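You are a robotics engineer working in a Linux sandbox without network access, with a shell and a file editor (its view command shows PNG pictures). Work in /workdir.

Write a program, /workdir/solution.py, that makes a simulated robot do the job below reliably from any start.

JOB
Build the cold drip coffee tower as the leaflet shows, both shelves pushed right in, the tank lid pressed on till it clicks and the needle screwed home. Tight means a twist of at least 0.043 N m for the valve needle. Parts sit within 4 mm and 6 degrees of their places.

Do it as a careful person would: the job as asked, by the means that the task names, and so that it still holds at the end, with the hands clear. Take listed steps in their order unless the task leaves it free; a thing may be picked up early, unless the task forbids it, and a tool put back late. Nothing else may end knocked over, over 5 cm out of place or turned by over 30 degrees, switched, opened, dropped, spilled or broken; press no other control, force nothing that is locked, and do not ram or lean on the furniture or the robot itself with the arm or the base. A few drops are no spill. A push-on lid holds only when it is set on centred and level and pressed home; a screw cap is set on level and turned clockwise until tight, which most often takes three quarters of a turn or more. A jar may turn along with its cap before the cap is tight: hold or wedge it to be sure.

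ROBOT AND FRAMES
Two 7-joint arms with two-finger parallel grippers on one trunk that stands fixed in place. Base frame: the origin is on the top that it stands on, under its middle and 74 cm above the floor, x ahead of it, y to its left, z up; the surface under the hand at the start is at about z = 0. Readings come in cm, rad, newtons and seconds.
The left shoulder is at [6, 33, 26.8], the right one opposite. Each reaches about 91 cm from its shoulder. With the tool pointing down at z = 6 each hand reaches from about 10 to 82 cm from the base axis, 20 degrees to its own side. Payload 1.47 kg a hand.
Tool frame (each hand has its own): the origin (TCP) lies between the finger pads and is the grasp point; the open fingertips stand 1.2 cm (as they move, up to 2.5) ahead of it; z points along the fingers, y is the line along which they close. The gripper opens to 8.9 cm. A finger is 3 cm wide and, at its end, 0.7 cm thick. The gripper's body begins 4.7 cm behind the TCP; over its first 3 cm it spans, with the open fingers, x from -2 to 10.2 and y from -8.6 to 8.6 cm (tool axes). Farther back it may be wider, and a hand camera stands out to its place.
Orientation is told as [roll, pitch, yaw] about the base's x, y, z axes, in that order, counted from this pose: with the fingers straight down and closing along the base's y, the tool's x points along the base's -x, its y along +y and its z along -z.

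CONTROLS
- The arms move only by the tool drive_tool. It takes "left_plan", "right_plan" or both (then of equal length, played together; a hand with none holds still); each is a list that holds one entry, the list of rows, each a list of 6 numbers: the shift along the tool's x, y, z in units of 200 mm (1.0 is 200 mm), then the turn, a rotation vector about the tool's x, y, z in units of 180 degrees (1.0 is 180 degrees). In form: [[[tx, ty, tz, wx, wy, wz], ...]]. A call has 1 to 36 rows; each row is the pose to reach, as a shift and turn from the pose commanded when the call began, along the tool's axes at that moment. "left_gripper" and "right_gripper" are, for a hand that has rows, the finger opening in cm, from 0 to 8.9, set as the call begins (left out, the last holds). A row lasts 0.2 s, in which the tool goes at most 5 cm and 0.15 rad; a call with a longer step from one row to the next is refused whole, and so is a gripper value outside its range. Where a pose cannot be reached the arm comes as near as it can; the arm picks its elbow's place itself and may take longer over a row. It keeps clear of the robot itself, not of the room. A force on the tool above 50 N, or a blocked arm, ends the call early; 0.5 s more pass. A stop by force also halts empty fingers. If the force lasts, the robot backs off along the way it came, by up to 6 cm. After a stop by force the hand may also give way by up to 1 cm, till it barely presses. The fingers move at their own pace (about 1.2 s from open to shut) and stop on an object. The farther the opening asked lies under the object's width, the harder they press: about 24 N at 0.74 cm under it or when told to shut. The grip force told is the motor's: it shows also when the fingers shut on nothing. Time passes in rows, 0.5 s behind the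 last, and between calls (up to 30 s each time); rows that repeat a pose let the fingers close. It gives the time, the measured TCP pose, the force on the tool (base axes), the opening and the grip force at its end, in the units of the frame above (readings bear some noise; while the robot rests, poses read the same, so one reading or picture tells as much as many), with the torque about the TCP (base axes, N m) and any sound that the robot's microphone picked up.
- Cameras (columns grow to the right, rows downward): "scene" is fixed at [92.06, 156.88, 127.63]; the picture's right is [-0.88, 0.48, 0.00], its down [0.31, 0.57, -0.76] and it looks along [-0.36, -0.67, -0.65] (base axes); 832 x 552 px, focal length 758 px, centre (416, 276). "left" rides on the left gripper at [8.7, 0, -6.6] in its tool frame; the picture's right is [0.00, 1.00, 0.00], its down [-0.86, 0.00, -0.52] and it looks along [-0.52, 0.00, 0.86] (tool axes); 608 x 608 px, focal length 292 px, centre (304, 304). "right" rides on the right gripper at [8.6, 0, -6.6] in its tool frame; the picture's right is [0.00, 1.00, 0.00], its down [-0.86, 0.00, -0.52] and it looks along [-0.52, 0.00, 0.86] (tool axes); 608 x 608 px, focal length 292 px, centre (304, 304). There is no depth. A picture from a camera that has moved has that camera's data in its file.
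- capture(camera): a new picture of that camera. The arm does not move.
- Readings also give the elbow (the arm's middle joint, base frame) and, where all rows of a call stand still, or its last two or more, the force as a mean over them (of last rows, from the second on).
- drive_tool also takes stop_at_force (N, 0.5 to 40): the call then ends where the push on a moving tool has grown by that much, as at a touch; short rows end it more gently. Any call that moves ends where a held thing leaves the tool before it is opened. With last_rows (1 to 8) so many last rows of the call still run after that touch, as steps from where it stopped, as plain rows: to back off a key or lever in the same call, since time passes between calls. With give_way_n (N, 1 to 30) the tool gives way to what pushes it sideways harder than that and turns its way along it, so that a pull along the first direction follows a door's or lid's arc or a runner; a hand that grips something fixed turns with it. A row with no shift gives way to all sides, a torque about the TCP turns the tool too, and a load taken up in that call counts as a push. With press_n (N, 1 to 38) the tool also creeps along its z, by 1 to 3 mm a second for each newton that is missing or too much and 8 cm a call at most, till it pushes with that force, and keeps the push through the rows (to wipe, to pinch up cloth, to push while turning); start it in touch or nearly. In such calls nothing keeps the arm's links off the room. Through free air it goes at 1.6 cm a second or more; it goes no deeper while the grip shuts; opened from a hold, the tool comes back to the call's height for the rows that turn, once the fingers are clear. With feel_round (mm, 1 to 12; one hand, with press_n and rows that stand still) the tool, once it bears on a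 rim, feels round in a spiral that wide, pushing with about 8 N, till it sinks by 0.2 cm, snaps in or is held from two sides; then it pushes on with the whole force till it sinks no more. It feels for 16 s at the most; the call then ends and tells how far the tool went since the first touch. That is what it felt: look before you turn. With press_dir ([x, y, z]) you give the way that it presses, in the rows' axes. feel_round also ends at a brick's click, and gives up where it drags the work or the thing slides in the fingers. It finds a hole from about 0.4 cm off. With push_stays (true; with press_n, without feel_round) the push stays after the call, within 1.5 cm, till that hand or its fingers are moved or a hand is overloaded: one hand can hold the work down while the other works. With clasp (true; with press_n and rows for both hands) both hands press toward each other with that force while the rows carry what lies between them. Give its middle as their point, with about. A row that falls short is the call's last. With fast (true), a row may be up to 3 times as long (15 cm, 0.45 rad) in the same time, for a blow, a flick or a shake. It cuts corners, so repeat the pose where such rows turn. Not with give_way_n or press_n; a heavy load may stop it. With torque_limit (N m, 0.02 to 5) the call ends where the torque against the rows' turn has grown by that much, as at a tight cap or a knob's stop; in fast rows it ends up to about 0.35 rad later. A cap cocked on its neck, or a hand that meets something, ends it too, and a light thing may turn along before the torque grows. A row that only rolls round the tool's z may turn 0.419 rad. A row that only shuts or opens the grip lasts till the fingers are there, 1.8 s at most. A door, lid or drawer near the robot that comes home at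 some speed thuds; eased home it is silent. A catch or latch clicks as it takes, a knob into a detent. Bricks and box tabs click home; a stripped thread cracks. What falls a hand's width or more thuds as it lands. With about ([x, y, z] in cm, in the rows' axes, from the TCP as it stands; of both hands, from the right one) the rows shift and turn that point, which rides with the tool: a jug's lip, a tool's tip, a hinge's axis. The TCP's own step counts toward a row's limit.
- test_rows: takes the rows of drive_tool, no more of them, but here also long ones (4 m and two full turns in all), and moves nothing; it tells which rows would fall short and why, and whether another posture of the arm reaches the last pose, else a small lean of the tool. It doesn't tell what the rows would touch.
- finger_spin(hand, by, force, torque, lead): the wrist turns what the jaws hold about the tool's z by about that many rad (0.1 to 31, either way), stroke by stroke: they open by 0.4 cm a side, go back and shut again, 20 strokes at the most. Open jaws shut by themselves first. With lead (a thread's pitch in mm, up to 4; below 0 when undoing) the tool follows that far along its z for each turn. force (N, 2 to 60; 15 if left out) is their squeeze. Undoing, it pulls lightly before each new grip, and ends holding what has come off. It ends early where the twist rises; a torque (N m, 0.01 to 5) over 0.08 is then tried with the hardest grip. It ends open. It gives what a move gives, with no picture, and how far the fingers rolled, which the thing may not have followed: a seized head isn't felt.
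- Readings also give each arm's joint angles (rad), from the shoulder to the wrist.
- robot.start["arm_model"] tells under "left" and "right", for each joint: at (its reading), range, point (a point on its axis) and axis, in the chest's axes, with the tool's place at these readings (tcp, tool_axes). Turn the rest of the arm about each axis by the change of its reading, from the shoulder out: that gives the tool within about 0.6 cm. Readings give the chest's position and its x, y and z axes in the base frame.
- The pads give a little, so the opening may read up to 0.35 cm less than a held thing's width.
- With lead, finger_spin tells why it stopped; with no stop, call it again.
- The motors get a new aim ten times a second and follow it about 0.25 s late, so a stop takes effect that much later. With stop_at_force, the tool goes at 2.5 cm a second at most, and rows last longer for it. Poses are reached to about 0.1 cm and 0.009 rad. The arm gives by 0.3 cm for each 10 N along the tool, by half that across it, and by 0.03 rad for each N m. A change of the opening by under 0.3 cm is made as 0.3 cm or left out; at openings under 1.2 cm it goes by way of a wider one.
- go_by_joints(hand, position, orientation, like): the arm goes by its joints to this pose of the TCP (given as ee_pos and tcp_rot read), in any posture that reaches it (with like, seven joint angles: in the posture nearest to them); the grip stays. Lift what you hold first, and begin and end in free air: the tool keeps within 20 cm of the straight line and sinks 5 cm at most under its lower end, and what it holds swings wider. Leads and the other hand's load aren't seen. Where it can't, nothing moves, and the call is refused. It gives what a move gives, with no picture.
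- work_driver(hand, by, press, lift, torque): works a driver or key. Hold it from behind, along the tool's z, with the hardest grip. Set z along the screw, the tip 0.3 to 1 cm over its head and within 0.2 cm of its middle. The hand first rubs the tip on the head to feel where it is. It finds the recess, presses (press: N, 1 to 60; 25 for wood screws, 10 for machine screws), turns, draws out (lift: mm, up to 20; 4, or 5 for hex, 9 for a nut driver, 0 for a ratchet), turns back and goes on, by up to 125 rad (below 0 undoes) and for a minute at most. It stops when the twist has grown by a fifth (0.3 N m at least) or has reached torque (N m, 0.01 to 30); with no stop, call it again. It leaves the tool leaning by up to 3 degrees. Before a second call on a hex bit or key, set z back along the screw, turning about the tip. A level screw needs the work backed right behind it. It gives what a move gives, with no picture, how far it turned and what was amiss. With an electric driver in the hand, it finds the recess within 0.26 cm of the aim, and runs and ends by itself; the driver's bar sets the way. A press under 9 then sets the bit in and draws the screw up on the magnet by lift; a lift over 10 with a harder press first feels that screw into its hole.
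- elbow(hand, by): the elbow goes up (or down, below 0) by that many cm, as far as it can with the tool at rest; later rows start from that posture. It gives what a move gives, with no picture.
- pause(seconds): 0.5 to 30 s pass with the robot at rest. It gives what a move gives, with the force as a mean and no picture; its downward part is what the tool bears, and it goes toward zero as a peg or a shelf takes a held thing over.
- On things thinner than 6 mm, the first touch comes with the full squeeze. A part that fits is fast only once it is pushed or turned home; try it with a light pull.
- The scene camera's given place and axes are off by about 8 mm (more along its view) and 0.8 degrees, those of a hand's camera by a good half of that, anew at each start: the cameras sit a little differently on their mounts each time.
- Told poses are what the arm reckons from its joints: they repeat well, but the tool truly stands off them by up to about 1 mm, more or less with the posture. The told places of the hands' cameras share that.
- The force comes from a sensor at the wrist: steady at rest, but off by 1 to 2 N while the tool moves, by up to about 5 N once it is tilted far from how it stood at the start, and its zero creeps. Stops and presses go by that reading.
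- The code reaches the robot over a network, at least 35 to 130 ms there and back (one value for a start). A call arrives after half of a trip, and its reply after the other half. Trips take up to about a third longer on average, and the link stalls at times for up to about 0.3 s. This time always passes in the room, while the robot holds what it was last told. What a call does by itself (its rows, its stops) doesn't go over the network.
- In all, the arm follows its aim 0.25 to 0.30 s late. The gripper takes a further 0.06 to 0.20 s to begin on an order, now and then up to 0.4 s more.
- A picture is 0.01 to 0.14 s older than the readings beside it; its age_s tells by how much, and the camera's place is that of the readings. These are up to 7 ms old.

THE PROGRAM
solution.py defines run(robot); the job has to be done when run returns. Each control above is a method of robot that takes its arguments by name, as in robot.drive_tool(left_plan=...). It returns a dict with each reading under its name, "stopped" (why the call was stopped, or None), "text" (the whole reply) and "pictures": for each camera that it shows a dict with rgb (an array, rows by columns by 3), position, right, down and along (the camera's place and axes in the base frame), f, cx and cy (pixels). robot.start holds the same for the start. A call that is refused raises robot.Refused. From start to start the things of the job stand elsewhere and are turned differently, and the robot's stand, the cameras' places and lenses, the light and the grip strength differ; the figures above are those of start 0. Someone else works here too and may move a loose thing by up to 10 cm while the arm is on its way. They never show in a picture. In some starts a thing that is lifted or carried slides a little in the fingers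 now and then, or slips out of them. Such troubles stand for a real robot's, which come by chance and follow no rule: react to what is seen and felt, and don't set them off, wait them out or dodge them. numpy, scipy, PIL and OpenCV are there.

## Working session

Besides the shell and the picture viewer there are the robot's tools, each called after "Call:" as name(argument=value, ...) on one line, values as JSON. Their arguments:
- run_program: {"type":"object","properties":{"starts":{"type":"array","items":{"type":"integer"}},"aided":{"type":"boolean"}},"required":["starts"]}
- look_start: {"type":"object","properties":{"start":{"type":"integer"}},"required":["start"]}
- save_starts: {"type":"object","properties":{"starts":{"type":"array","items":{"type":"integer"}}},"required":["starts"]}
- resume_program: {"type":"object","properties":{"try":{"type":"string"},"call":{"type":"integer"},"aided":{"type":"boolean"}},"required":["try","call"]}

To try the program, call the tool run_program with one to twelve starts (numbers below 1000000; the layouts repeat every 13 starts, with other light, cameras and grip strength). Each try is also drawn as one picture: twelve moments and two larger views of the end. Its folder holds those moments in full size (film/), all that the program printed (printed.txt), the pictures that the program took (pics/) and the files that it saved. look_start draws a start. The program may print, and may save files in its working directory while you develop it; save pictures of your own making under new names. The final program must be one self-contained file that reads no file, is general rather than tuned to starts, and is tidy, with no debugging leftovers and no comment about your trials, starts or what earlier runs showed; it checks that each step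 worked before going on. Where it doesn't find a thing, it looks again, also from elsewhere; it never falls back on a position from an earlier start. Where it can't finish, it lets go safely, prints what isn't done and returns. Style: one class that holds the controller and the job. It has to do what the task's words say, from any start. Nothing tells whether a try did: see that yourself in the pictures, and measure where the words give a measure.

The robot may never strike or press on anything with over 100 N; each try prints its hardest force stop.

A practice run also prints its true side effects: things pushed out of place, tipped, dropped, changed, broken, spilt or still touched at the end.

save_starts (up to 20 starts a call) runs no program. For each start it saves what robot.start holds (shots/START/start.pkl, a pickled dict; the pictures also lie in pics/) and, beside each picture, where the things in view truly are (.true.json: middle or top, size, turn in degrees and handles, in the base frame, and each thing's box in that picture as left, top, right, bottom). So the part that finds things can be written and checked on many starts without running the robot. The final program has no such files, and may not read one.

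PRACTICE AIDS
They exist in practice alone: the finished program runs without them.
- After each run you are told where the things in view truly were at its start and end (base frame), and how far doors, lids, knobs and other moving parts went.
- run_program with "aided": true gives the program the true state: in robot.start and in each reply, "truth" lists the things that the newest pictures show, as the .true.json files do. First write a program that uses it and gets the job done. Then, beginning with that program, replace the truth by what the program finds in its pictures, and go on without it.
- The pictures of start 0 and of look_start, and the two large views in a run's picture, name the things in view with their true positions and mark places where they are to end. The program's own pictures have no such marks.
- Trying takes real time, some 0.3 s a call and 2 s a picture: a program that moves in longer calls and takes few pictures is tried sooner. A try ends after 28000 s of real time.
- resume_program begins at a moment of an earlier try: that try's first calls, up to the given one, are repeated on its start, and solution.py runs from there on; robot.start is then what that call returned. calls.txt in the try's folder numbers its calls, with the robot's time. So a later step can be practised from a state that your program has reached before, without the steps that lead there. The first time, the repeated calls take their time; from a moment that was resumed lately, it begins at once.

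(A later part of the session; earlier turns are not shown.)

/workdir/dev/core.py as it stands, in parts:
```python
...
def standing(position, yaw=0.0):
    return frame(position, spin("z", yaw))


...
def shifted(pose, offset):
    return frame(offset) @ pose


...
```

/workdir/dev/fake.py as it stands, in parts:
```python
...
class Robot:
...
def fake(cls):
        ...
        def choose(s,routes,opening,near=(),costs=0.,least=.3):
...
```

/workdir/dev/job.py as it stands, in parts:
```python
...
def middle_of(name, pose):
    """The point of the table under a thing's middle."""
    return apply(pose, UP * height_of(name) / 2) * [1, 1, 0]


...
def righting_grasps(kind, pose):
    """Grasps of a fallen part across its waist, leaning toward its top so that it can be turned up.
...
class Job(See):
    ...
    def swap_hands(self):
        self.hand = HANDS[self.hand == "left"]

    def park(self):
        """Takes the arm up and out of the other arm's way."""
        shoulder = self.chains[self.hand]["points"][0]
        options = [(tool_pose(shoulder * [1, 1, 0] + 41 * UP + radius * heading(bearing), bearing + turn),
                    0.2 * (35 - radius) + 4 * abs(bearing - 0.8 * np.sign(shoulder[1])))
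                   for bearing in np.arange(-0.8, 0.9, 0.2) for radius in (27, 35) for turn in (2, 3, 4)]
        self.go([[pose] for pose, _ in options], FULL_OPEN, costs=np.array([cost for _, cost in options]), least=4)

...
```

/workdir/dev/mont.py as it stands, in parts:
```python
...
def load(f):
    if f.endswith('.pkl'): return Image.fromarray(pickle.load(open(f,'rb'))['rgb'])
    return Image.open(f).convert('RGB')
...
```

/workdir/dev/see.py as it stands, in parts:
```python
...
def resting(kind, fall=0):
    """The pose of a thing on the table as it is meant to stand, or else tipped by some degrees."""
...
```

```bash
cd /workdir; cat runs/075_start149/log.txt | cut -c1-200 | head -120; echo ......; sed -n 1,400p runs/073_start149/log.txt | grep -n -i -E "carafe" | cut -c1-200 | head -60
```

```text
#115 073_start149 carafe
#115 SAVED carafe 189.20
#119 recognise carafe 0.35 0.48 0.19
#124 recognise carafe 0.21 0.43 0.20
#129 recognise carafe 0.33 0.51 0.27
#134 recognise carafe 0.25 0.38 0.18
#134 hunted carafe [0.53 -62.45 2.88 y-134.9 t90.0]
#134    TRUE carafe [-2.1, -65.0] z[-1.0, 6.8] y-45.0 t90
#142 refit carafe 0.54 [ 0.02 -0.06  0.  ] [0.55 -62.51 2.88 y-135.4 t90.0]
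#145 grip carafe 5.75 27.3 [0.06 0.   0.01]
#156 recognise carafe 0.33 0.70 0.24
#162 recognise carafe 0.30 0.72 0.38
#162 hunted carafe [29.92 -46.73 2.88 y-118.9 t90.0]
#162    TRUE carafe [28.2, -49.9] z[-1.1, 6.9] y-29.0 t90
#169 refit carafe 0.70 [ 0.04 -0.07  0.  ] [29.97 -46.80 2.88 y-119.1 t90.0]
#172 grip carafe 5.73 28.0 [-0.02  0.03 -0.03]
#173 LOST carafe [29.95 -46.83 11.89 y-94.3 t89.8]
#174 CALL drive_tool it slipped out of the fingers
#174    from [-0.85 -0.21 -0.    2.8   0.55  0.77 -2.35] to 0
#174 carafe: it slipped out of the fingers
#177 recognise carafe 0.40 0.74 0.58
#183 recognise carafe 0.40 0.76 0.33
#183 hunted carafe [29.55 -47.27 2.88 y-118.6 t90.0]
#183    TRUE carafe [27.9, -50.5] z[-1.1, 6.9] y-29.0 t90
#190 refit carafe 0.70 [ 0.06 -0.05  0.  ] [29.61 -47.32 2.88 y-118.7 t90.0]
#193 grip carafe 5.73 27.7 [ 0.01 -0.01 -0.03]
#203 recognise carafe 0.29 0.72 0.14
#209 recognise carafe 0.24 0.76 0.28
#209 hunted carafe [29.85 -46.67 2.88 y-119.4 t90.0]
#209    TRUE carafe [28.1, -49.9] z[-1.2, 6.9] y-30.0 t90
#216 refit carafe 0.76 [ 0.11 -0.08  0.  ] [29.96 -46.75 2.88 y-119.7 t90.0]
#219 grip carafe 5.68 27.3 [ 0.    0.01 -0.04]
#229 recognise carafe 0.54 0.75 0.38
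#235 recognise carafe 0.39 0.74 0.40
#235 hunted carafe [29.74 -46.69 2.88 y-118.9 t90.0]
#235    TRUE carafe [28.0, -49.9] z[-1.2, 6.9] y-30.0 t90
#242 refit carafe 0.74 [ 0.12 -0.05  0.  ] [29.87 -46.74 2.88 y-119.5 t90.0]
#245 grip carafe 5.68 27.7 [ 0.01  0.03 -0.03]
#256 recognise carafe 0.53 0.78 0.46
#262 recognise carafe 0.30 0.73 0.31
#262 hunted carafe [29.78 -46.73 2.88 y-119.4 t90.0]
#262    TRUE carafe [28.1, -49.9] z[-1.1, 6.9] y-29.0 t90
#269 refit carafe 0.71 [ 0.09 -0.03  0.  ] [29.87 -46.76 2.88 y-119.3 t90.0]
#272 grip carafe 5.68 27.3 [ 0.01 -0.01  0.03]
#283 recognise carafe 0.53 0.73 0.49
#289 recognise carafe 0.29 0.73 0.29
#289 hunted carafe [29.70 -46.79 2.88 y-118.9 t90.0]
#289    TRUE carafe [28.0, -49.9] z[-1.2, 6.9] y-30.0 t90
#296 refit carafe 0.73 [ 0.16 -0.03  0.  ] [29.85 -46.83 2.88 y-119.8 t90.0]
#299 grip carafe 5.68 27.8 [-0.01  0.07  0.03]
#309 recognise carafe 0.30 0.65 0.55
#315 recognise carafe 0.27 0.69 0.39
#315 hunted carafe [29.80 -46.64 2.88 y-119.2 t90.0]
#315    TRUE carafe [28.1, -49.8] z[-1.1, 6.9] y-29.0 t90
#322 refit carafe 0.68 [ 0.06 -0.09  0.  ] [29.87 -46.73 2.88 y-119.4 t90.0]
#325 grip carafe 5.73 27.5 [0.   0.02 0.02]
#335 recognise carafe 0.54 0.75 0.54
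#341 recognise carafe 0.32 0.76 0.29
#341 hunted carafe [29.79 -46.64 2.88 y-119.1 t90.0]
#341    TRUE carafe [28.1, -49.8] z[-1.2, 6.9] y-29.0 t90
#348 refit carafe 0.72 [ 0.08 -0.05  0.  ] [29.87 -46.69 2.88 y-119.5 t90.0]
#351 grip carafe 5.68 28.1 [ 0.04 -0.04  0.  ]
#361 recognise carafe 0.55 0.74 0.52
#367 recognise carafe 0.30 0.71 0.37
#367 hunted carafe [29.79 -46.70 2.88 y-119.1 t90.0]
#367    TRUE carafe [28.1, -49.9] z[-1.2, 6.9] y-30.0 t90
#374 refit carafe 0.75 [ 0.12 -0.09  0.  ] [29.91 -46.80 2.88 y-119.6 t90.0]
#377 grip carafe 5.68 27.7 [-0.02  0.09 -0.04]
#387 recognise carafe 0.50 0.74 0.54
#393 recognise carafe 0.37 0.74 0.33
#393 hunted carafe [29.79 -46.76 2.88 y-119.4 t90.0]
#393    TRUE carafe [28.0, -49.9] z[-1.2, 6.9] y-30.0 t90
#400 refit carafe 0.74 [ 0.1  -0.02  0.  ] [29.89 -46.78 2.88 y-119.9 t90.0]
#403 grip carafe 5.68 27.5 [0.01 0.03 0.01]
#413 recognise carafe 0.54 0.80 0.55
#419 recognise carafe 0.29 0.74 0.31
#419 hunted carafe [29.72 -46.74 2.88 y-118.9 t90.0]
#419    TRUE carafe [28.0, -50.0] z[-1.2, 6.9] y-29.0 t90
#426 refit carafe 0.73 [ 0.08 -0.09  0.  ] [29.80 -46.83 2.88 y-119.2 t90.0]
#429 grip carafe 5.68 27.0 [-0.03  0.01 -0.05]
#436 GAVE UP the carafe is not in its place ['assemble', 'assemble']
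#436    TRUE carafe [28.0, -49.9] z[-1.1, 6.9] y-30.0 t90
#436 SAVED ring 789.00
#440 refit ring 0.76 [ 0.12 -0.08  0.  ] [38.78 -24.67 0.00 y0.0 t0.0]
#443 refit ring 0.63 [0.01 0.03 0.  ] [38.78 -24.63 0.00 y0.0 t0.0]
#443 flipped 0.36
#444 grip ring 5.73 26.5 [ 0.03 -0.01 -0.03]
#446 ring: there is no room for the hand
#454 refit ring 0.71 [-0.01  0.02  0.  ] [38.61 -32.24 0.00 y-60.0 t0.0]
#457 refit ring 0.58 [ 0.07 -0.06  0.  ] [38.67 -32.30 0.00 y-60.0 t0.0]
#457 flipped 0.34
#458 grip ring 5.73 27.3 [-0.06  0.05  0.02]
#460 ring: there is no room for the hand
#468 refit ring 0.77 [0.05 0.03 0.  ] [38.67 -32.23 0.00 y-60.0 t0.0]
#471 refit ring 0.66 [ 0.04 -0.04  0.  ] [38.71 -32.28 0.00 y-60.0 t0.0]
#471 flipped 0.36
#472 grip ring 5.73 27.0 [-0.07  0.02  0.04]
#474 ring: there is no room for the hand
#482 refit ring 0.77 [0.05 0.02 0.  ] [38.67 -32.24 0.00 y-60.0 t0.0]
#485 refit ring 0.65 [ 0.04 -0.06  0.  ] [38.70 -32.29 0.00 y-60.0 t0.0]
#485 flipped 0.36
#486 grip ring 5.68 27.5 [-0.05  0.04  0.02]
#486 LOST ring [38.57 -32.23 1.80 y-60.0 t0.1]
#487 CALL drive_tool it slipped out of the fingers
#487    from [ 0.03 -0.02 -0.01  2.77 -0.    0.4  -1.02] to 0
#487 ring: it slipped out of the fingers
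#492 recognise ring 1.00 0.20 0.40
#498 recognise ring 0.98 0.14 0.34
#498 hunted ring [38.71 -32.25 0.00 y0.0 t0.0]
#498    TRUE ring [38.7, -32.3] z[0.0, 1.7] y11.0 t0
#501 refit ring 0.74 [ 0.02 -0.04  0.  ] [38.73 -32.29 0.00 y0.0 t0.0]
#504 refit ring 0.70 [-0.02 -0.03  0.  ] [38.71 -32.31 0.00 y0.0 t0.0]
#504 flipped 0.43
#505 grip ring 5.68 26.9 [0.02 0.02 0.01]
#507 ring: there is no room for the hand
#515 refit ring 0.78 [0.03 0.06 0.  ] [38.65 -32.20 0.00 y0.0 t0.0]
#518 refit ring 0.65 [ 0.   -0.03  0.  ] [38.65 -32.23 0.00 y0.0 t0.0]
#518 flipped 0.37
#519 grip ring 5.68 27.4 [ 0.02  0.03 -0.  ]
#521 ring: there is no room for the hand
......
1:#0 SLIPS {'second upright': 'carry', 'carafe': 'lift'}
11:#44 search carafe 0.54 [4.34 -58.09 0.00 y0.0 t0.0]
34:#101 SAVED carafe 162.60
35:#108 refit carafe 0.86 [-0.18 -0.12  0.  ] [4.16 -58.20 0.00 y0.0 t0.0]
36:#111 refit carafe 0.70 [-0.09 -0.02  0.  ] [4.07 -58.23 0.00 y0.0 t0.0]
37:#112 grip carafe 5.68 27.6 [ 0.07  0.02 -0.03]
38:#114 INJECT carafe [4.13 -58.10 5.87 y0.0 t0.0]
39:#115 LOST carafe [4.23 -58.62 6.41 y0.0 t0.1]
40:#115 carafe: it slipped out of the fingers
41:#120 recognise carafe 0.32 0.46 0.22
42:#126 recognise carafe 0.23 0.46 0.17
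43:#126 hunted carafe [0.51 -62.46 2.88 y-135.0 t90.0]
44:#126    TRUE carafe [-2.1, -65.0] z[-1.0, 6.8] y-45.0 t90
45:#134 refit carafe 0.63 [ 0.04 -0.06  0.  ] [0.55 -62.52 2.88 y-135.4 t90.0]
46:#137 grip carafe 5.75 27.0 [-0.04  0.02 -0.04]
47:#148 recognise carafe 0.33 0.73 0.30
48:#154 recognise carafe 0.30 0.71 0.23
49:#154 hunted carafe [25.60 -52.67 2.88 y59.3 t90.0]
50:#154    TRUE carafe [27.4, -49.6] z[-0.7, 6.5] y-31.0 t90
51:#158 refit carafe 0.65 [-0.16  0.02  0.  ] [25.43 -52.66 2.88 y59.0 t90.0]
52:#161 grip carafe 5.73 27.5 [-0.    0.04 -0.02]
53:#162 LOST carafe [25.44 -52.63 11.86 y24.1 t89.9]
56:#163 carafe: it slipped out of the fingers
57:#167 recognise carafe 0.36 0.84 0.32
58:#173 recognise carafe 0.26 0.73 0.24
59:#173 hunted carafe [27.12 -47.81 2.88 y-119.2 t90.0]
60:#173    TRUE carafe [25.4, -51.0] z[-0.3, 6.1] y151.0 t90
61:#176 refit carafe 0.72 [ 0.06 -0.07  0.  ] [27.18 -47.88 2.88 y-119.3 t90.0]
62:#179 grip carafe 5.75 27.1 [-0.01 -0.01  0.01]
63:#189 recognise carafe 0.38 0.75 0.37
64:#195 recognise carafe 0.33 0.71 0.37
65:#195 hunted carafe [29.69 -46.65 2.88 y-118.9 t90.0]
66:#195    TRUE carafe [28.0, -49.9] z[-0.6, 6.3] y151.0 t90
67:#202 refit carafe 0.74 [ 0.08 -0.1   0.  ] [29.77 -46.75 2.88 y-119.4 t90.0]
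68:#205 grip carafe 5.68 27.6 [-0.03  0.04  0.01]
69:#215 recognise carafe 0.54 0.76 0.55
70:#221 recognise carafe 0.36 0.73 0.31
71:#221 hunted carafe [26.33 -53.01 2.88 y61.1 t90.0]
72:#221    TRUE carafe [28.1, -49.9] z[-0.6, 6.3] y150.0 t90
73:#224 refit carafe 0.65 [-0.11  0.    0.  ] [26.22 -53.01 2.88 y60.4 t90.0]
74:#227 grip carafe 5.73 28.1 [-0.03  0.01 -0.04]
75:#239 refit carafe 0.66 [0.04 0.06 0.  ] [38.66 -35.70 0.00 y-120.1 t0.0]
76:#242 refit carafe 0.43 [ 0.03 -0.06  0.  ] [38.69 -35.76 0.00 y-120.1 t0.0]
77:#243 grip carafe 5.68 27.6 [-0.05  0.05 -0.02]
78:#247    TRUE carafe [31.7, -19.6] z[5.1, 12.3] y115.0 t180
79:#247 hold carafe 0.37 [ 0.12 -0.01  0.  ] [ 0.04  0.   -0.  ]
80:#247 hold carafe 0.71 [0.11 0.02 0.33] [-0.04 -1.03 -0.  ]
81:#247 hold carafe 0.73 [0.01 0.03 0.51] [-0.01 -0.52 -0.  ]
82:#247 hold carafe 0.54 [-0.04  0.02  0.89] [-0.15  0.09 -0.  ]
86:#258 refit carafe 0.56 [ 0.06 -0.01 -0.03] [28.21 -14.78 0.79 y-53.8 t0.0]
96:#269 refit carafe 0.56 [-0.04 -0.01  0.  ] [28.17 -14.79 0.79 y-53.8 t0.0]
109:#299 refit carafe 0.58 [0.05 0.04 0.  ] [28.22 -14.75 0.79 y-53.8 t0.0]
127:#343 refit carafe 0.56 [-0.01 -0.02  0.  ] [28.20 -14.77 0.79 y-53.8 t0.0]
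141:#373 refit carafe 0.57 [-0.02  0.03  0.  ] [28.19 -14.75 0.79 y-53.8 t0.0]
159:#417 refit carafe 0.58 [ 0.02 -0.03  0.  ] [28.21 -14.78 0.79 y-53.8 t0.0]
172:#447 refit carafe 0.56 [0.01 0.04 0.  ] [28.22 -14.74 0.79 y-53.8 t0.0]
190:#491 refit carafe 0.58 [-0.03 -0.    0.  ] [28.19 -14.75 0.79 y-53.8 t0.0]
204:#521 refit carafe 0.57 [ 0.   -0.01  0.  ] [28.19 -14.76 0.79 y-53.8 t0.0]
221:#565 refit carafe 0.56 [0.03 0.04 0.  ] [28.23 -14.72 0.79 y-53.8 t0.0]
```

```bash
cd /workdir; sed -n 1,140p dev/see.py; cat dev/fake.py dev/k.py
```

```text
from functools import lru_cache

import cv2
from core import *

# Colours against the table top: log brightness, log red/green, log blue/green, and their spreads.
COLOURS = {
    "table": (-0.08, 0.0, 0.0, 0.19, 0.018, 0.02),
    "glass": (0.05, -0.055, 0.0, 0.22, 0.02, 0.025),
    "white": (0.5, 0.01, 0.0, 0.15, 0.03, 0.035),
    "paper": (0.35, 0.045, -0.07, 0.22, 0.02, 0.03),
    "slate": (-0.5, -0.018, 0.045, 0.16, 0.018, 0.022),
    "rubber": (-0.9, 0.02, 0.05, 0.28, 0.022, 0.028),
    "coffee": (-1.0, 0.11, -0.02, 0.3, 0.035, 0.035),
    "teal": (-0.2, -0.52, 0.03, 0.35, 0.16, 0.05),
    "blue": (-0.2, -0.23, 0.22, 0.3, 0.07, 0.07),
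    "gold": (-0.15, 0.18, -0.78, 0.5, 0.13, 0.22),
    "brown": (-0.5, 0.22, -0.14, 0.25, 0.04, 0.05),
    "wood": (-0.15, 0.26, -0.37, 0.4, 0.045, 0.085),
}
LABELS = {name: i for i, name in enumerate([*COLOURS, "other", "hidden"])}
LABELS["coffee"] = LABELS["rubber"]


def disc(radius, bottom, top, x=0.0):
    return (x, 0, bottom, top, radius, radius, radius)


SOCKET, POINT = disc(0.8, 3.2, 4.5, 5.5), disc(0.09, 0, 0.7)
# Each shape: its colour, its slabs and its holes, as x, y, bottom, top, half sizes, corner radius.
SHAPES = {
    "base": ("slate", [(0, 0, 0, 2.6, 8.49, 5.99, 0.8)],
             [disc(3.0, 1, 2.6), (-5.2, 0, 1, 2.6, 0.65, 2.05, 0), (5.2, 0, 1, 2.6, 0.65, 2.05, 0)]),
    "block": ("wood", [(0, 0, 0, 2.3, 8.5, 4, 0.8), SOCKET], []),
    "upright": ("wood", [(0, y, low, high, 0.6, half, 0.05) for y, low, high, half in (
        (0, 10.85, 21.3, 3), (0, 0, 1.7, 2), (0, 1.7, 9.7, 3), (1.95, 9.7, 10.85, 1.05), (1.95, 21.3, 22.45, 1.05),
        (0, 22.45, 23.6, 3), (0, 23.6, 24.5, 2.1))], []),
    "shelf": ("wood", [(0, 0, 0, 1, 7.59, 2.99, 0.5), (0, -4.2, 0, 1, 1.39, 1.99, 0.5)],
              [disc(2.06, -1, 1), (-5.2, 2.4, -1, 1, 0.65, 1.6, 0), (5.2, 2.4, -1, 1, 0.65, 1.6, 0)]),
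    "carafe": ("glass", [disc(2.88, 0, 7.2)], [disc(2.68, 1, 7.2)]),
    "ring": ("white", [disc(2.88, 0.8, 1.7), disc(2.52, 0, 0.8)], [disc(2.05, 1, 1.7)]),
    "collar": ("rubber", [disc(2.59, 0.8, 1.8), disc(1.98, 0, 0.8)], [disc(1.65, 0, 1.8)]),
    "glass": ("glass", [disc(2.48, 1.6, 6.1), disc(1.52, 0, 1.6)], [disc(2.28, 2, 6.1)]),
    "basket": ("coffee", [disc(2.67, 3, 4), disc(2.13, 0, 3)], [disc(1.88, 3, 4)]),
    "plate": ("teal", [disc(2.4, 0.6, 0.9), disc(1.75, 0, 0.6), disc(0.65, 0.9, 2.4)], []),
    "nozzle": ("gold", [disc(2.59, 1.15, 2.3), disc(1.98, 0, 1.15)], [disc(1.65, 1, 2.3)]),
    "tank": ("blue", [disc(2.88, 1.1, 7.1), disc(1.52, 0, 1.1)], [disc(2.68, 2, 7.1)]),
    "lid": ("brown", [disc(2.89, 0.7, 1.6), disc(2.55, 0, 0.7)], [disc(0.4, 0, 1.6)]),
    "needle": ("gold", [disc(1.18, 7, 8.5), disc(0.273, 0.6, 7), POINT], []),
    "leaflet": ("paper", [(0, 0, -0.3, 0, 21, 14.85, 0.05)], []),
}
RACK_SLOTS = (0.0, -5.5)
SHAPES["rack"] = ("wood", SHAPES["block"][1] + [(x, 0, 2.3, 25.1, 0.6, 3, 0.05) for x in RACK_SLOTS], [])
CLEAR, FLAT = ("carafe", "glass", "tank"), ("ring", "collar", "nozzle", "lid")
AT_REST = {"needle": frame((7.67, 0, 0.21), spin("y", -1.43)), "leaflet": frame((0, 0, 13.6), spin("x", 1.04))}
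# The tilts, in degrees, at which a part that has fallen over may come to rest.
FALLS = {**dict.fromkeys(CLEAR + FLAT, (90, 180)), "basket": (78, 180), "plate": (143,), "upright": (90,)}
# Further colours in which bare metal and glass may show, by kind and by whether it has fallen over.
ALIKE = {("needle", False): ["wood"], ("basket", True): ["table", "slate", "glass"],
         ("carafe", True): ["white"], ("glass", True): ["white"]}
CAMERA = frame((8.65, 0, -6.57), spin("y", -0.543) @ spin("z", np.pi / 2))
ON_TABLE = np.array([1.0, 1.0, 0, 0, 0, 0.1])


def kind_of(name):
    return name.split()[-1]


def layer_of(kind):
    return "print" if kind == "leaflet" else "labels"


def apart(a, b):
    return np.linalg.norm(a[:2, 3] - b[:2, 3])


def nudge(change):
    return frame(change[:3], Rotation.from_rotvec(change[3:]).as_matrix())


def solids(slabs, pose=np.eye(4)):
    return [solid(pose, (x, y, (low + high) / 2), (half_x - r, half_y - r, (high - low) / 2), r)
            for x, y, low, high, half_x, half_y, r in slabs]


@lru_cache(None)
def outline(slab, spacing):
    """Points round a slab's footprint, and their outward normals."""
    def steps(length):
        count = round(length / spacing)
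        return (np.arange(count) + 0.5) / max(count, 1)

    x, y, _, _, half_x, half_y, radius = slab
    inner, rows = np.array([half_x - radius, half_y - radius, 0]), []
    for k, signs in enumerate([(1, 1, 0), (-1, 1, 0), (-1, -1, 0), (1, -1, 0)]):
        corner, side = inner * signs + (x, y, 0), 2 * inner[k % 2]
        rows += [(corner, heading((k + t) * np.pi / 2)) for t in steps(radius * np.pi / 2)]
        rows += [(corner + t * side * heading((k + 2) * np.pi / 2), heading((k + 1) * np.pi / 2)) for t in steps(side)]
    centres, normals = np.reshape(rows, (-1, 2, 3)).transpose(1, 0, 2)
    return centres + radius * normals, normals


def in_material(kind, points):
    _, slabs, holes = SHAPES[kind]
    return (distance_to(solids(slabs), points) < 0) & (distance_to(solids(holes), points) > 0)


@lru_cache(None)
def rims(kind):
    """Points and tangents of a shape's level edges."""
    _, slabs, holes = SHAPES[kind]
    edges = []
    for slab, level, outward in ([(s, k, 1) for s in slabs for k in (2, 3)] + [(h, 3, -1) for h in holes]):
        points, normals = outline(slab, 0.03 if slab == POINT else {"leaflet": 1.0, "upright": 0.12}.get(kind, 0.25))
        points, out, away = points + slab[level] * UP, 0.05 * outward * normals, 0.05 * UP * (2 * level - 5)
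        sharp = in_material(kind, points - out - away) & ~in_material(kind, points + out - away)
        sharp &= ~in_material(kind, points - out + away)
        edges.append(np.c_[points, np.cross(UP, normals)][sharp])
    return np.vstack(edges)


def edges_from(kind, eye):
    """A shape's level edges and its upright outlines, as seen from a point in its own frame."""
    edges = [rims(kind)]
    for slab in SHAPES[kind][1]:
        points = outline(slab, 0.04)[0]
        bearing = np.angle(((points - eye) @ [1, 1j, 0]) / ((points.mean(axis=0) - eye) @ [1, 1j, 0]))
        if np.ptp(bearing) < 3:
            edges += [[np.r_[points[i] + z * UP, UP]] for i in (bearing.argmin(), bearing.argmax())
                      for z in np.arange(slab[2] + 0.25, slab[3] - 0.2, 0.3)]
    return np.vstack(edges)


def height_of(name):
    return max(slab[3] for slab in SHAPES[kind_of(name)][1])


def waist_of(kind):
    """The middle of a shape's first slab, which is its widest."""
    return UP * np.mean(SHAPES[kind][1][0][2:4])
"""Kinematic stand-in for the robot, with perfect perception."""
import pickle,time,copy,types
import job
from job import *
np.set_printoptions(precision=2,suppress=True,linewidth=200)
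LAY=pickle.load(open('/workdir/dev/layouts.pkl','rb'))
LAY[2]['leaflet']=standing((8.5,65.6,0),np.radians(84))@AT_REST['leaflet']
for L in LAY.values() if isinstance(LAY,dict) else LAY: L['leaflet']=standing(L['leaflet'][:3,3]*[1,1,0],yaw_of(L['leaflet']))@frame((0,-2.12,0))@AT_REST['leaflet']; L['lower shelf']=L.pop('first shelf'); L['upper shelf']=L.pop('second shelf')
class Robot:
    class Refused(Exception): pass
    def __init__(r,st):
        r.start=pickle.load(open(f'/workdir/shots/{st}/start.pkl','rb')); r.k=Core(r); r.log=[]; r.w={h:8.9 for h in HANDS}; r.width=None; r.dist=0
        r.q={h:np.array(r.start[h+'_joint angles']) for h in HANDS}; r.T={h:r.k.measured(h) for h in HANDS}
        for h in HANDS:
            lo,hi=np.transpose(r.start['arm_model'][h]['range']); r.k.chains[h].update(low=lo-.1,high=hi+.1)
    def reply(r,text='',stopped=None):
        o=dict(text=text,stopped=stopped,heard='snap')
        for h in HANDS:
            T=r.T[h]; o.update({h+'_ee_pos':T[:3,3].copy(),h+'_tcp_rot':Rotation.from_matrix(T[:3,:3]@TOOL_DOWN).as_euler('xyz'),h+'_joint angles':r.q[h].copy(),h+'_opening':r.w[h],h+'_ft_force':np.zeros(3),h+'_torque':np.array([0,0,.1*(r.w[h]<3)]),h+'_gripper_force':9})
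        return o
    def go_by_joints(r,hand,position,orientation,like):
        r.dist+=np.abs(like-r.q[hand]).max(); r.log+=[(hand,q) for q in np.linspace(r.q[hand],like,8)]
        r.q[hand]=np.array(like); r.T[hand]=frame(position,Rotation.from_euler('xyz',orientation).as_matrix()@TOOL_DOWN); return r.reply()
    def drive_tool(r,**a):
        for h in HANDS:
            if h+'_plan' not in a: continue
            T0=r.T[h]; r.k.hand=h
            if h+'_gripper' in a: r.w[h]=max(a[h+'_gripper'],r.width or 0) if a[h+'_gripper']<r.w[h] else a[h+'_gripper']
            for row in np.array(a[h+'_plan'][0]):
                G=T0@frame(row[:3]*20,Rotation.from_rotvec(row[3:]*np.pi).as_matrix())
                q,ok=r.k.inverse(G[None],r.q[h][None],6)
                if not ok[0] or np.abs(q[0]-r.q[h]).max()>1.5: return r.reply('short by')
                r.q[h]=q[0]; r.T[h]=G; r.log.append((h,q[0]))
        return r.reply()
def fake(cls):
    class Fake(cls):
        def __init__(s,st,true=None):
            cls.__init__(s,Robot(st)); s.true=copy.deepcopy(true or LAY[st%13]); s.looks=[]
        def grip(s,w):
            s.robot.width=None if w>s.robot.w[s.hand] else job.GRIPS[kind_of(s.now)][0] if w==0 and s.picking else None
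            return cls.grip(s,w)
        picking=False
        def grasp(s,name,*a,**k):
            s.now=name; s.picking=True
            try:
                g=cls.grasp(s,name,*a,**k)
                if name=='base' or (g[2,2]>-.99 and name in SEATS and name!='needle'): print('   grasp',name,g[:3,3],g[2,0].round(2))
                return g
            finally: s.picking=False
        def drag_base(s,spot): s.now='drag'; print('   drag',s.things['base'][:2,3],spot[:2],s.reach_to(spot).round()); cls.drag_base(s,spot); s.true['base']=s.things['base']
        def set_down(s,*b): print('   set down',s.held,s.hand); cls.set_down(s,*b)
        def travel(s,way):
            if way[0][5]*way[-1][5]<0: s.odd=s.odd+[s.now.replace(' ','')[:7]+'*'*bool(s.held)+'+-'[int(way[-1][5]<0)]]
            return cls.travel(s,way)
        odd=[]
        def view_point(s,*a):
            n,s.now=s.now,''; v=cls.view_point(s,*a); s.now=n; s.nov+=not v; return v
        nov=0
        def choose(s,routes,opening,near=(),costs=0.,least=.3):
            try: return cls.choose(s,routes,opening,near,costs,least)
            except RuntimeError:
                if s.now!='':
                    R=np.array(routes); g=s.hand_gap(R.reshape(-1,4,4),opening,near).reshape(R.shape[:2]); i=g.min(1).argmax()
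                    sh=s.chains[s.hand]['points'][0]; out=[]
                    for P in R[i]:
                        q,c=s.postures(np.tile(P,(200,1,1,1)),s.guesses(np.tile(P,(200,1,1))),opening); out.append(f"r{np.linalg.norm(P[:2,3]-sh[:2]):.0f}z{P[2,3]:.0f}:{c.min():.1f}({(c<50).sum()})")
                    print('   FAIL',s.now,s.held,'handgap',g[i],*out)
                raise
        def screw_needle(s): s.now='needle'; s.picking=True; cls.screw_needle(s); s.picking=False
        seen=()
        def shelf_is_in(s,name,play): s.now='push'; cls.shelf_is_in(s,name,play); r=name in s.seen; s.seen=s.seen+(name,); return r
        def choose_front(s): s.now='front'; cls.choose_front(s)
        def look(s,c=None): s.looks.append((s.hand,s.measured())); return dict(hand=s.hand,tool=s.measured())
        def search(s,views,name,near=None,fall=0): return (0.,None) if fall else (1.,s.true[name] if name in s.true else s.things[name])
        def fit(s,views,name,pose,*a,**k): return pose,s.mounts[s.hand],1.
    return Fake
import sys,os; sys.path.insert(0,'/workdir/dev'); os.environ['OMP_NUM_THREADS']='1'
from fake import *
import traceback
F=fake(Job)
for st in map(int,sys.argv[1:]):
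    s=F(st); t=time.time(); s.now=''
    try:
        s.build()
        print(st,'ok',len(s.looks),'missed views',s.nov,f'{time.time()-t:.0f}s dist {s.robot.dist:.0f}',*s.odd,flush=True)
    except RuntimeError as e: print(st,'FAILED',s.now,s.held,e,[f.name for f in traceback.extract_tb(e.__traceback__)[2:]],flush=True)
```

```bash
cd /workdir; cat dev/fallen.py | head -60; cat > /tmp/car.py <<'E'
import sys,os; sys.path.insert(0,'/workdir/dev'); os.environ['OMP_NUM_THREADS']='1'
from fake import *
F=fake(Job)
s=F(6); d=pickle.load(open('/workdir/runs/075_start149/st_carafe.pkl','rb'))
for k in ('things','room','leeway','table','hand','built'): setattr(s,k,d[k])
s.now='x'
s.swap_hands(); s.park(); s.swap_hands()
print({k:v[:2,3].round() for k,v in s.things.items()})
for ang in (-119,61,-60,120,-30,150,0,-90):
    pose=standing((28,-50,0),np.radians(ang))@resting('carafe',90)
    pose=shifted(pose,np.array([28,-50,0])-middle_of('carafe',pose))
    s.things['carafe']=pose
    out=[]
    for g,c in righting_grasps('carafe',pose):
        R=[[shifted(pose@g,UP*z) for z in (9,4.5,0)]]
        try: s.choose(R,FULL_OPEN,['carafe']); ok='ok'
        except RuntimeError as e: ok=str(e)[:8]
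        out.append(f'{c:.1f}:{ok}')
    print(ang,np.degrees(np.arctan2(pose[1,2],pose[0,2])).round(),*out)
E
python3 /tmp/car.py
```

```text
import sys; sys.path.insert(0,'/workdir/dev')
from surv import *
PAL=np.array([(128,128,128),(180,255,255),(255,255,255),(255,120,200),(60,70,100),(0,0,0),(0,0,0),(0,200,170),(60,120,255),(255,200,0),(150,70,40),(200,150,90),(255,0,255),(0,90,0)],np.uint8)
def cases():
    for d in sorted(glob.glob('/workdir/runs/045*')):
        run=os.path.basename(d); vs=sorted(int(f[-7:-4]) for f in glob.glob(d+'/v*.pkl'))
        for m in re.finditer(r'#(\d+) DROP ([a-z ]+) h(\d+)',open(d+'/log.txt').read()):
            n=int(m.group(1)); yield run,m.group(2),[c for c in vs if n-7<c<=n]
def truth(ps,name):
    ts=[t for p in ps for t in p['truth'] if t['name'].split()[-1]==kind_of(name) and not (name in UPRIGHTS and abs(t['centre'][2]-12.8)<.15)]
    return ts[-1] if ts else None
if __name__=='__main__':
    ims=[]; seen={}
    for run,name,calls in cases():
        ps=[load(run,c) for c in calls]; t=truth(ps,name)
        if not t or not t['tilt'] or name=='needle' or seen.get(name,0)>=(4 if name=='basket' else 2): continue
        s,v=setup(ps[-1]); x,y=s.project(v,np.array(t['centre'])).astype(int); h=70 if name in UPRIGHTS else 40
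        if not(h<x<608-h and h<y<540): continue
        seen[name]=seen.get(name,0)+1; print(run[-2:],name,t['tilt'],end=' | ')
        ims.append(cv2.resize(np.hstack([ps[-1]['rgb'][y-h:y+h,x-h:x+h],PAL[v['labels'][y-h:y+h,x-h:x+h]]]),(360,180),interpolation=cv2.INTER_CUBIC))
    sheet(ims,4)
{'leaflet': array([ 54., -40.]), 'base': array([ 28., -15.]), 'lower shelf': array([  6., -18.]), 'upper shelf': array([12., 18.]), 'collar': array([ 19., -39.]), 'glass': array([ 34., -59.]), 'basket': array([ 37., -44.]), 'plate': array([ -0., -46.]), 'nozzle': array([ 16., -48.]), 'tank': array([ 22., -63.]), 'lid': array([ 19., -73.]), 'needle': array([20.,  3.]), 'ring': array([ 39., -25.]), 'block': array([31.,  6.]), 'first upright': array([31.,  6.]), 'second upright': array([28., 11.])}
   FAIL x None handgap [ 3.64 -0.86 -3.55] r28z13:2.2(102) r28z8:2.7(82) r28z4:110.8(0)
   FAIL x None handgap [ 4.8  0.3 -3.3] r28z13:2.0(120) r28z8:2.4(105) r28z4:106.1(0)
   FAIL x None handgap [ 6.22  2.04 -1.86] r28z13:1.4(145) r28z9:2.1(146) r28z4:2.6(104)
   FAIL x None handgap [ 6.4   3.04 -0.06] r28z13:1.2(141) r28z9:1.5(145) r28z4:2.0(134)
   FAIL x None handgap [ 6.74  2.55 -1.51] r28z13:0.7(143) r28z9:0.8(159) r28z4:1.0(154)
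   FAIL x None handgap [ 5.3  0.8 -2.2] r28z13:0.7(149) r28z9:0.8(161) r28z4:0.9(163)
-119 -119.0 0.2:there is 0.2:there is 0.0:there is 0.1:there is 18.4:ok 18.7:ok 18.9:ok 1.4:there is 1.5:there is 25.0:ok 28.6:ok 28.6:ok 25.0:ok 28.6:ok 28.6:ok
   FAIL x None handgap [ 6.97  2.72 -0.29] r28z13:1.9(143) r28z8:1.8(82) r28z4:1.6(21)
61 61.0 0.2:there is 0.2:ok 0.0:ok 0.1:ok 18.4:ok 18.7:ok 18.9:ok 1.4:ok 1.5:ok 25.0:ok 28.6:ok 28.6:ok 25.0:ok 28.6:ok 28.6:ok
   FAIL x None handgap [ 4.64  0.14 -2.84] r29z13:1.5(66) r29z8:1.5(81) r29z4:2.0(59)
   FAIL x None handgap [ 5.8   1.3  -3.06] r29z13:1.6(64) r29z8:1.5(73) r29z4:1.6(72)
   FAIL x None handgap [ 7.49  2.99 -1.51] r29z13:2.0(59) r29z9:1.7(82) r29z4:1.5(91)
   FAIL x None handgap [8.04 4.29 0.08] r28z13:2.0(98) r28z9:1.8(87) r28z4:1.6(86)
   FAIL x None handgap [ 8.03  3.53 -0.97] r27z13:0.5(168) r27z9:0.6(173) r27z4:0.6(168)
   FAIL x None handgap [ 6.3  1.8 -2.7] r28z13:0.5(174) r28z9:0.6(173) r28z4:0.6(168)
   FAIL x None handgap [4.85 2.26 0.24] r28z11:1.4(133) r28z7:1.7(151) r28z2:1.9(154)
   FAIL x None handgap [4.85 2.26 0.24] r28z11:1.8(89) r28z7:2.1(137) r28z2:2.3(155)
   FAIL x None handgap [4.98 2.4  0.1 ] r28z12:0.9(169) r28z7:1.0(172) r28z3:1.1(183)
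-60 -60.0 0.2:there is 0.2:there is 0.0:there is 0.1:there is 18.4:ok 18.7:ok 18.9:ok 1.4:there is 1.5:there is 25.0:there is 28.6:ok 28.6:ok 25.0:there is 28.6:ok 28.6:there is
   FAIL x None handgap [ 7.69  3.88 -0.04] r26z13:124.5(0) r26z8:129.8(0) r26z4:127.4(0)
   FAIL x None handgap [7.79 3.96 1.14] r27z13:119.4(0) r27z8:119.9(0) r27z4:111.9(0)
   FAIL x None handgap [7.93 4.07 2.11] r27z13:147.2(0) r27z9:116.5(0) r27z4:111.1(0)
   FAIL x None handgap [8.05 4.16 2.06] r27z13:132.5(0) r27z9:9.2(1) r27z4:7.5(3)
   FAIL x None handgap [8.16 4.25 1.66] r28z13:9.2(26) r28z9:117.2(0) r28z4:4.5(60)
   FAIL x None handgap [4.85 2.26 0.24] r28z11:1.8(94) r28z7:2.0(138) r28z2:2.3(162)
   FAIL x None handgap [4.98 2.4  0.1 ] r28z12:0.9(163) r28z7:1.0(172) r28z3:1.1(178)
   FAIL x None handgap [4.85 2.26 0.24] r28z11:1.4(122) r28z7:1.7(150) r28z2:1.9(159)
120 120.0 0.2:there is 0.2:no free  0.0:no free  0.1:no free  18.4:ok 18.7:ok 18.9:ok 1.4:ok 1.5:no free  25.0:there is 28.6:ok 28.6:there is 25.0:there is 28.6:ok 28.6:ok
   FAIL x None handgap [ 5.03  1.26 -2.39] r29z13:3.2(59) r29z8:108.3(0) r29z4:117.5(0)
   FAIL x None handgap [ 6.1   2.01 -1.56] r29z13:1.5(62) r29z8:3.2(61) r29z4:109.0(0)
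   FAIL x None handgap [ 7.58  3.38 -0.32] r29z13:1.8(47) r29z9:1.6(38) r29z4:1.9(56)
   FAIL x None handgap [ 4.97  1.5  -2.37] r28z12:0.7(149) r28z7:1.0(160) r28z3:1.1(161)
   FAIL x None handgap [4.97 2.27 0.04] r28z12:1.2(117) r28z7:1.4(131) r28z3:1.6(150)
-30 -30.0 0.2:there is 0.2:there is 0.0:there is 0.1:ok 18.4:ok 18.7:ok 18.9:ok 1.4:ok 1.5:ok 25.0:ok 28.6:ok 28.6:there is 25.0:ok 28.6:there is 28.6:ok
   FAIL x None handgap [ 7.63  4.01 -0.23] r26z13:10001.1(0) r26z8:10001.3(0) r26z4:10000.8(0)
   FAIL x None handgap [7.68 5.15 0.75] r27z13:10000.9(0) r27z8:10001.2(0) r27z4:10000.8(0)
   FAIL x None handgap [7.73 5.22 2.37] r27z13:10000.9(0) r27z9:10000.9(0) r27z4:10001.2(0)
   FAIL x None handgap [7.77 5.17 3.05] r27z13:146.7(0) r27z9:175.8(0) r27z4:116.5(0)
   FAIL x None handgap [7.8  5.04 1.47] r28z13:10.9(3) r28z9:8.2(18) r28z4:4.9(44)
   FAIL x None handgap [4.97 2.27 0.04] r28z12:1.2(118) r28z7:1.4(141) r28z3:1.6(155)
   FAIL x None handgap [ 4.97  1.5  -2.37] r28z12:0.7(146) r28z7:1.0(164) r28z3:1.1(172)
150 150.0 0.2:there is 0.2:no free  0.0:no free  0.1:no free  18.4:ok 18.7:ok 18.9:ok 1.4:ok 1.5:no free  25.0:ok 28.6:there is 28.6:ok 25.0:ok 28.6:ok 28.6:there is
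   FAIL x None handgap [ 5.9   2.03 -1.73] r29z13:107.5(0) r29z8:116.7(0) r29z4:130.1(0)
   FAIL x None handgap [ 6.14  2.38 -1.24] r29z13:2.3(69) r29z8:107.5(0) r29z4:116.9(0)
   FAIL x None handgap [ 6.35  2.87 -0.47] r28z13:1.3(96) r28z9:1.3(76) r28z4:3.9(62)
   FAIL x None handgap [6.55 3.22 0.2 ] r28z13:1.4(164) r28z9:1.3(93) r28z4:1.2(76)
0 0.0 0.2:there is 0.2:there is 0.0:there is 0.1:there is 18.4:ok 18.7:ok 18.9:ok 1.4:ok 1.5:ok 25.0:ok 28.6:ok 28.6:ok 25.0:ok 28.6:ok 28.6:ok
   FAIL x None handgap [ 4.42  1.49 -1.97] r29z13:1.8(91) r29z8:1.9(76) r29z4:2.6(58)
   FAIL x None handgap [ 5.47  1.98 -1.36] r29z13:2.0(99) r29z8:1.9(103) r29z4:2.3(86)
   FAIL x None handgap [ 7.08  3.19 -0.22] r28z13:1.9(139) r28z9:1.7(136) r28z4:2.0(107)
-90 -90.0 0.2:there is 0.2:there is 0.0:there is 0.1:ok 18.4:ok 18.7:ok 18.9:ok 1.4:ok 1.5:ok 25.0:ok 28.6:ok 28.6:ok 25.0:ok 28.6:ok 28.6:ok
```

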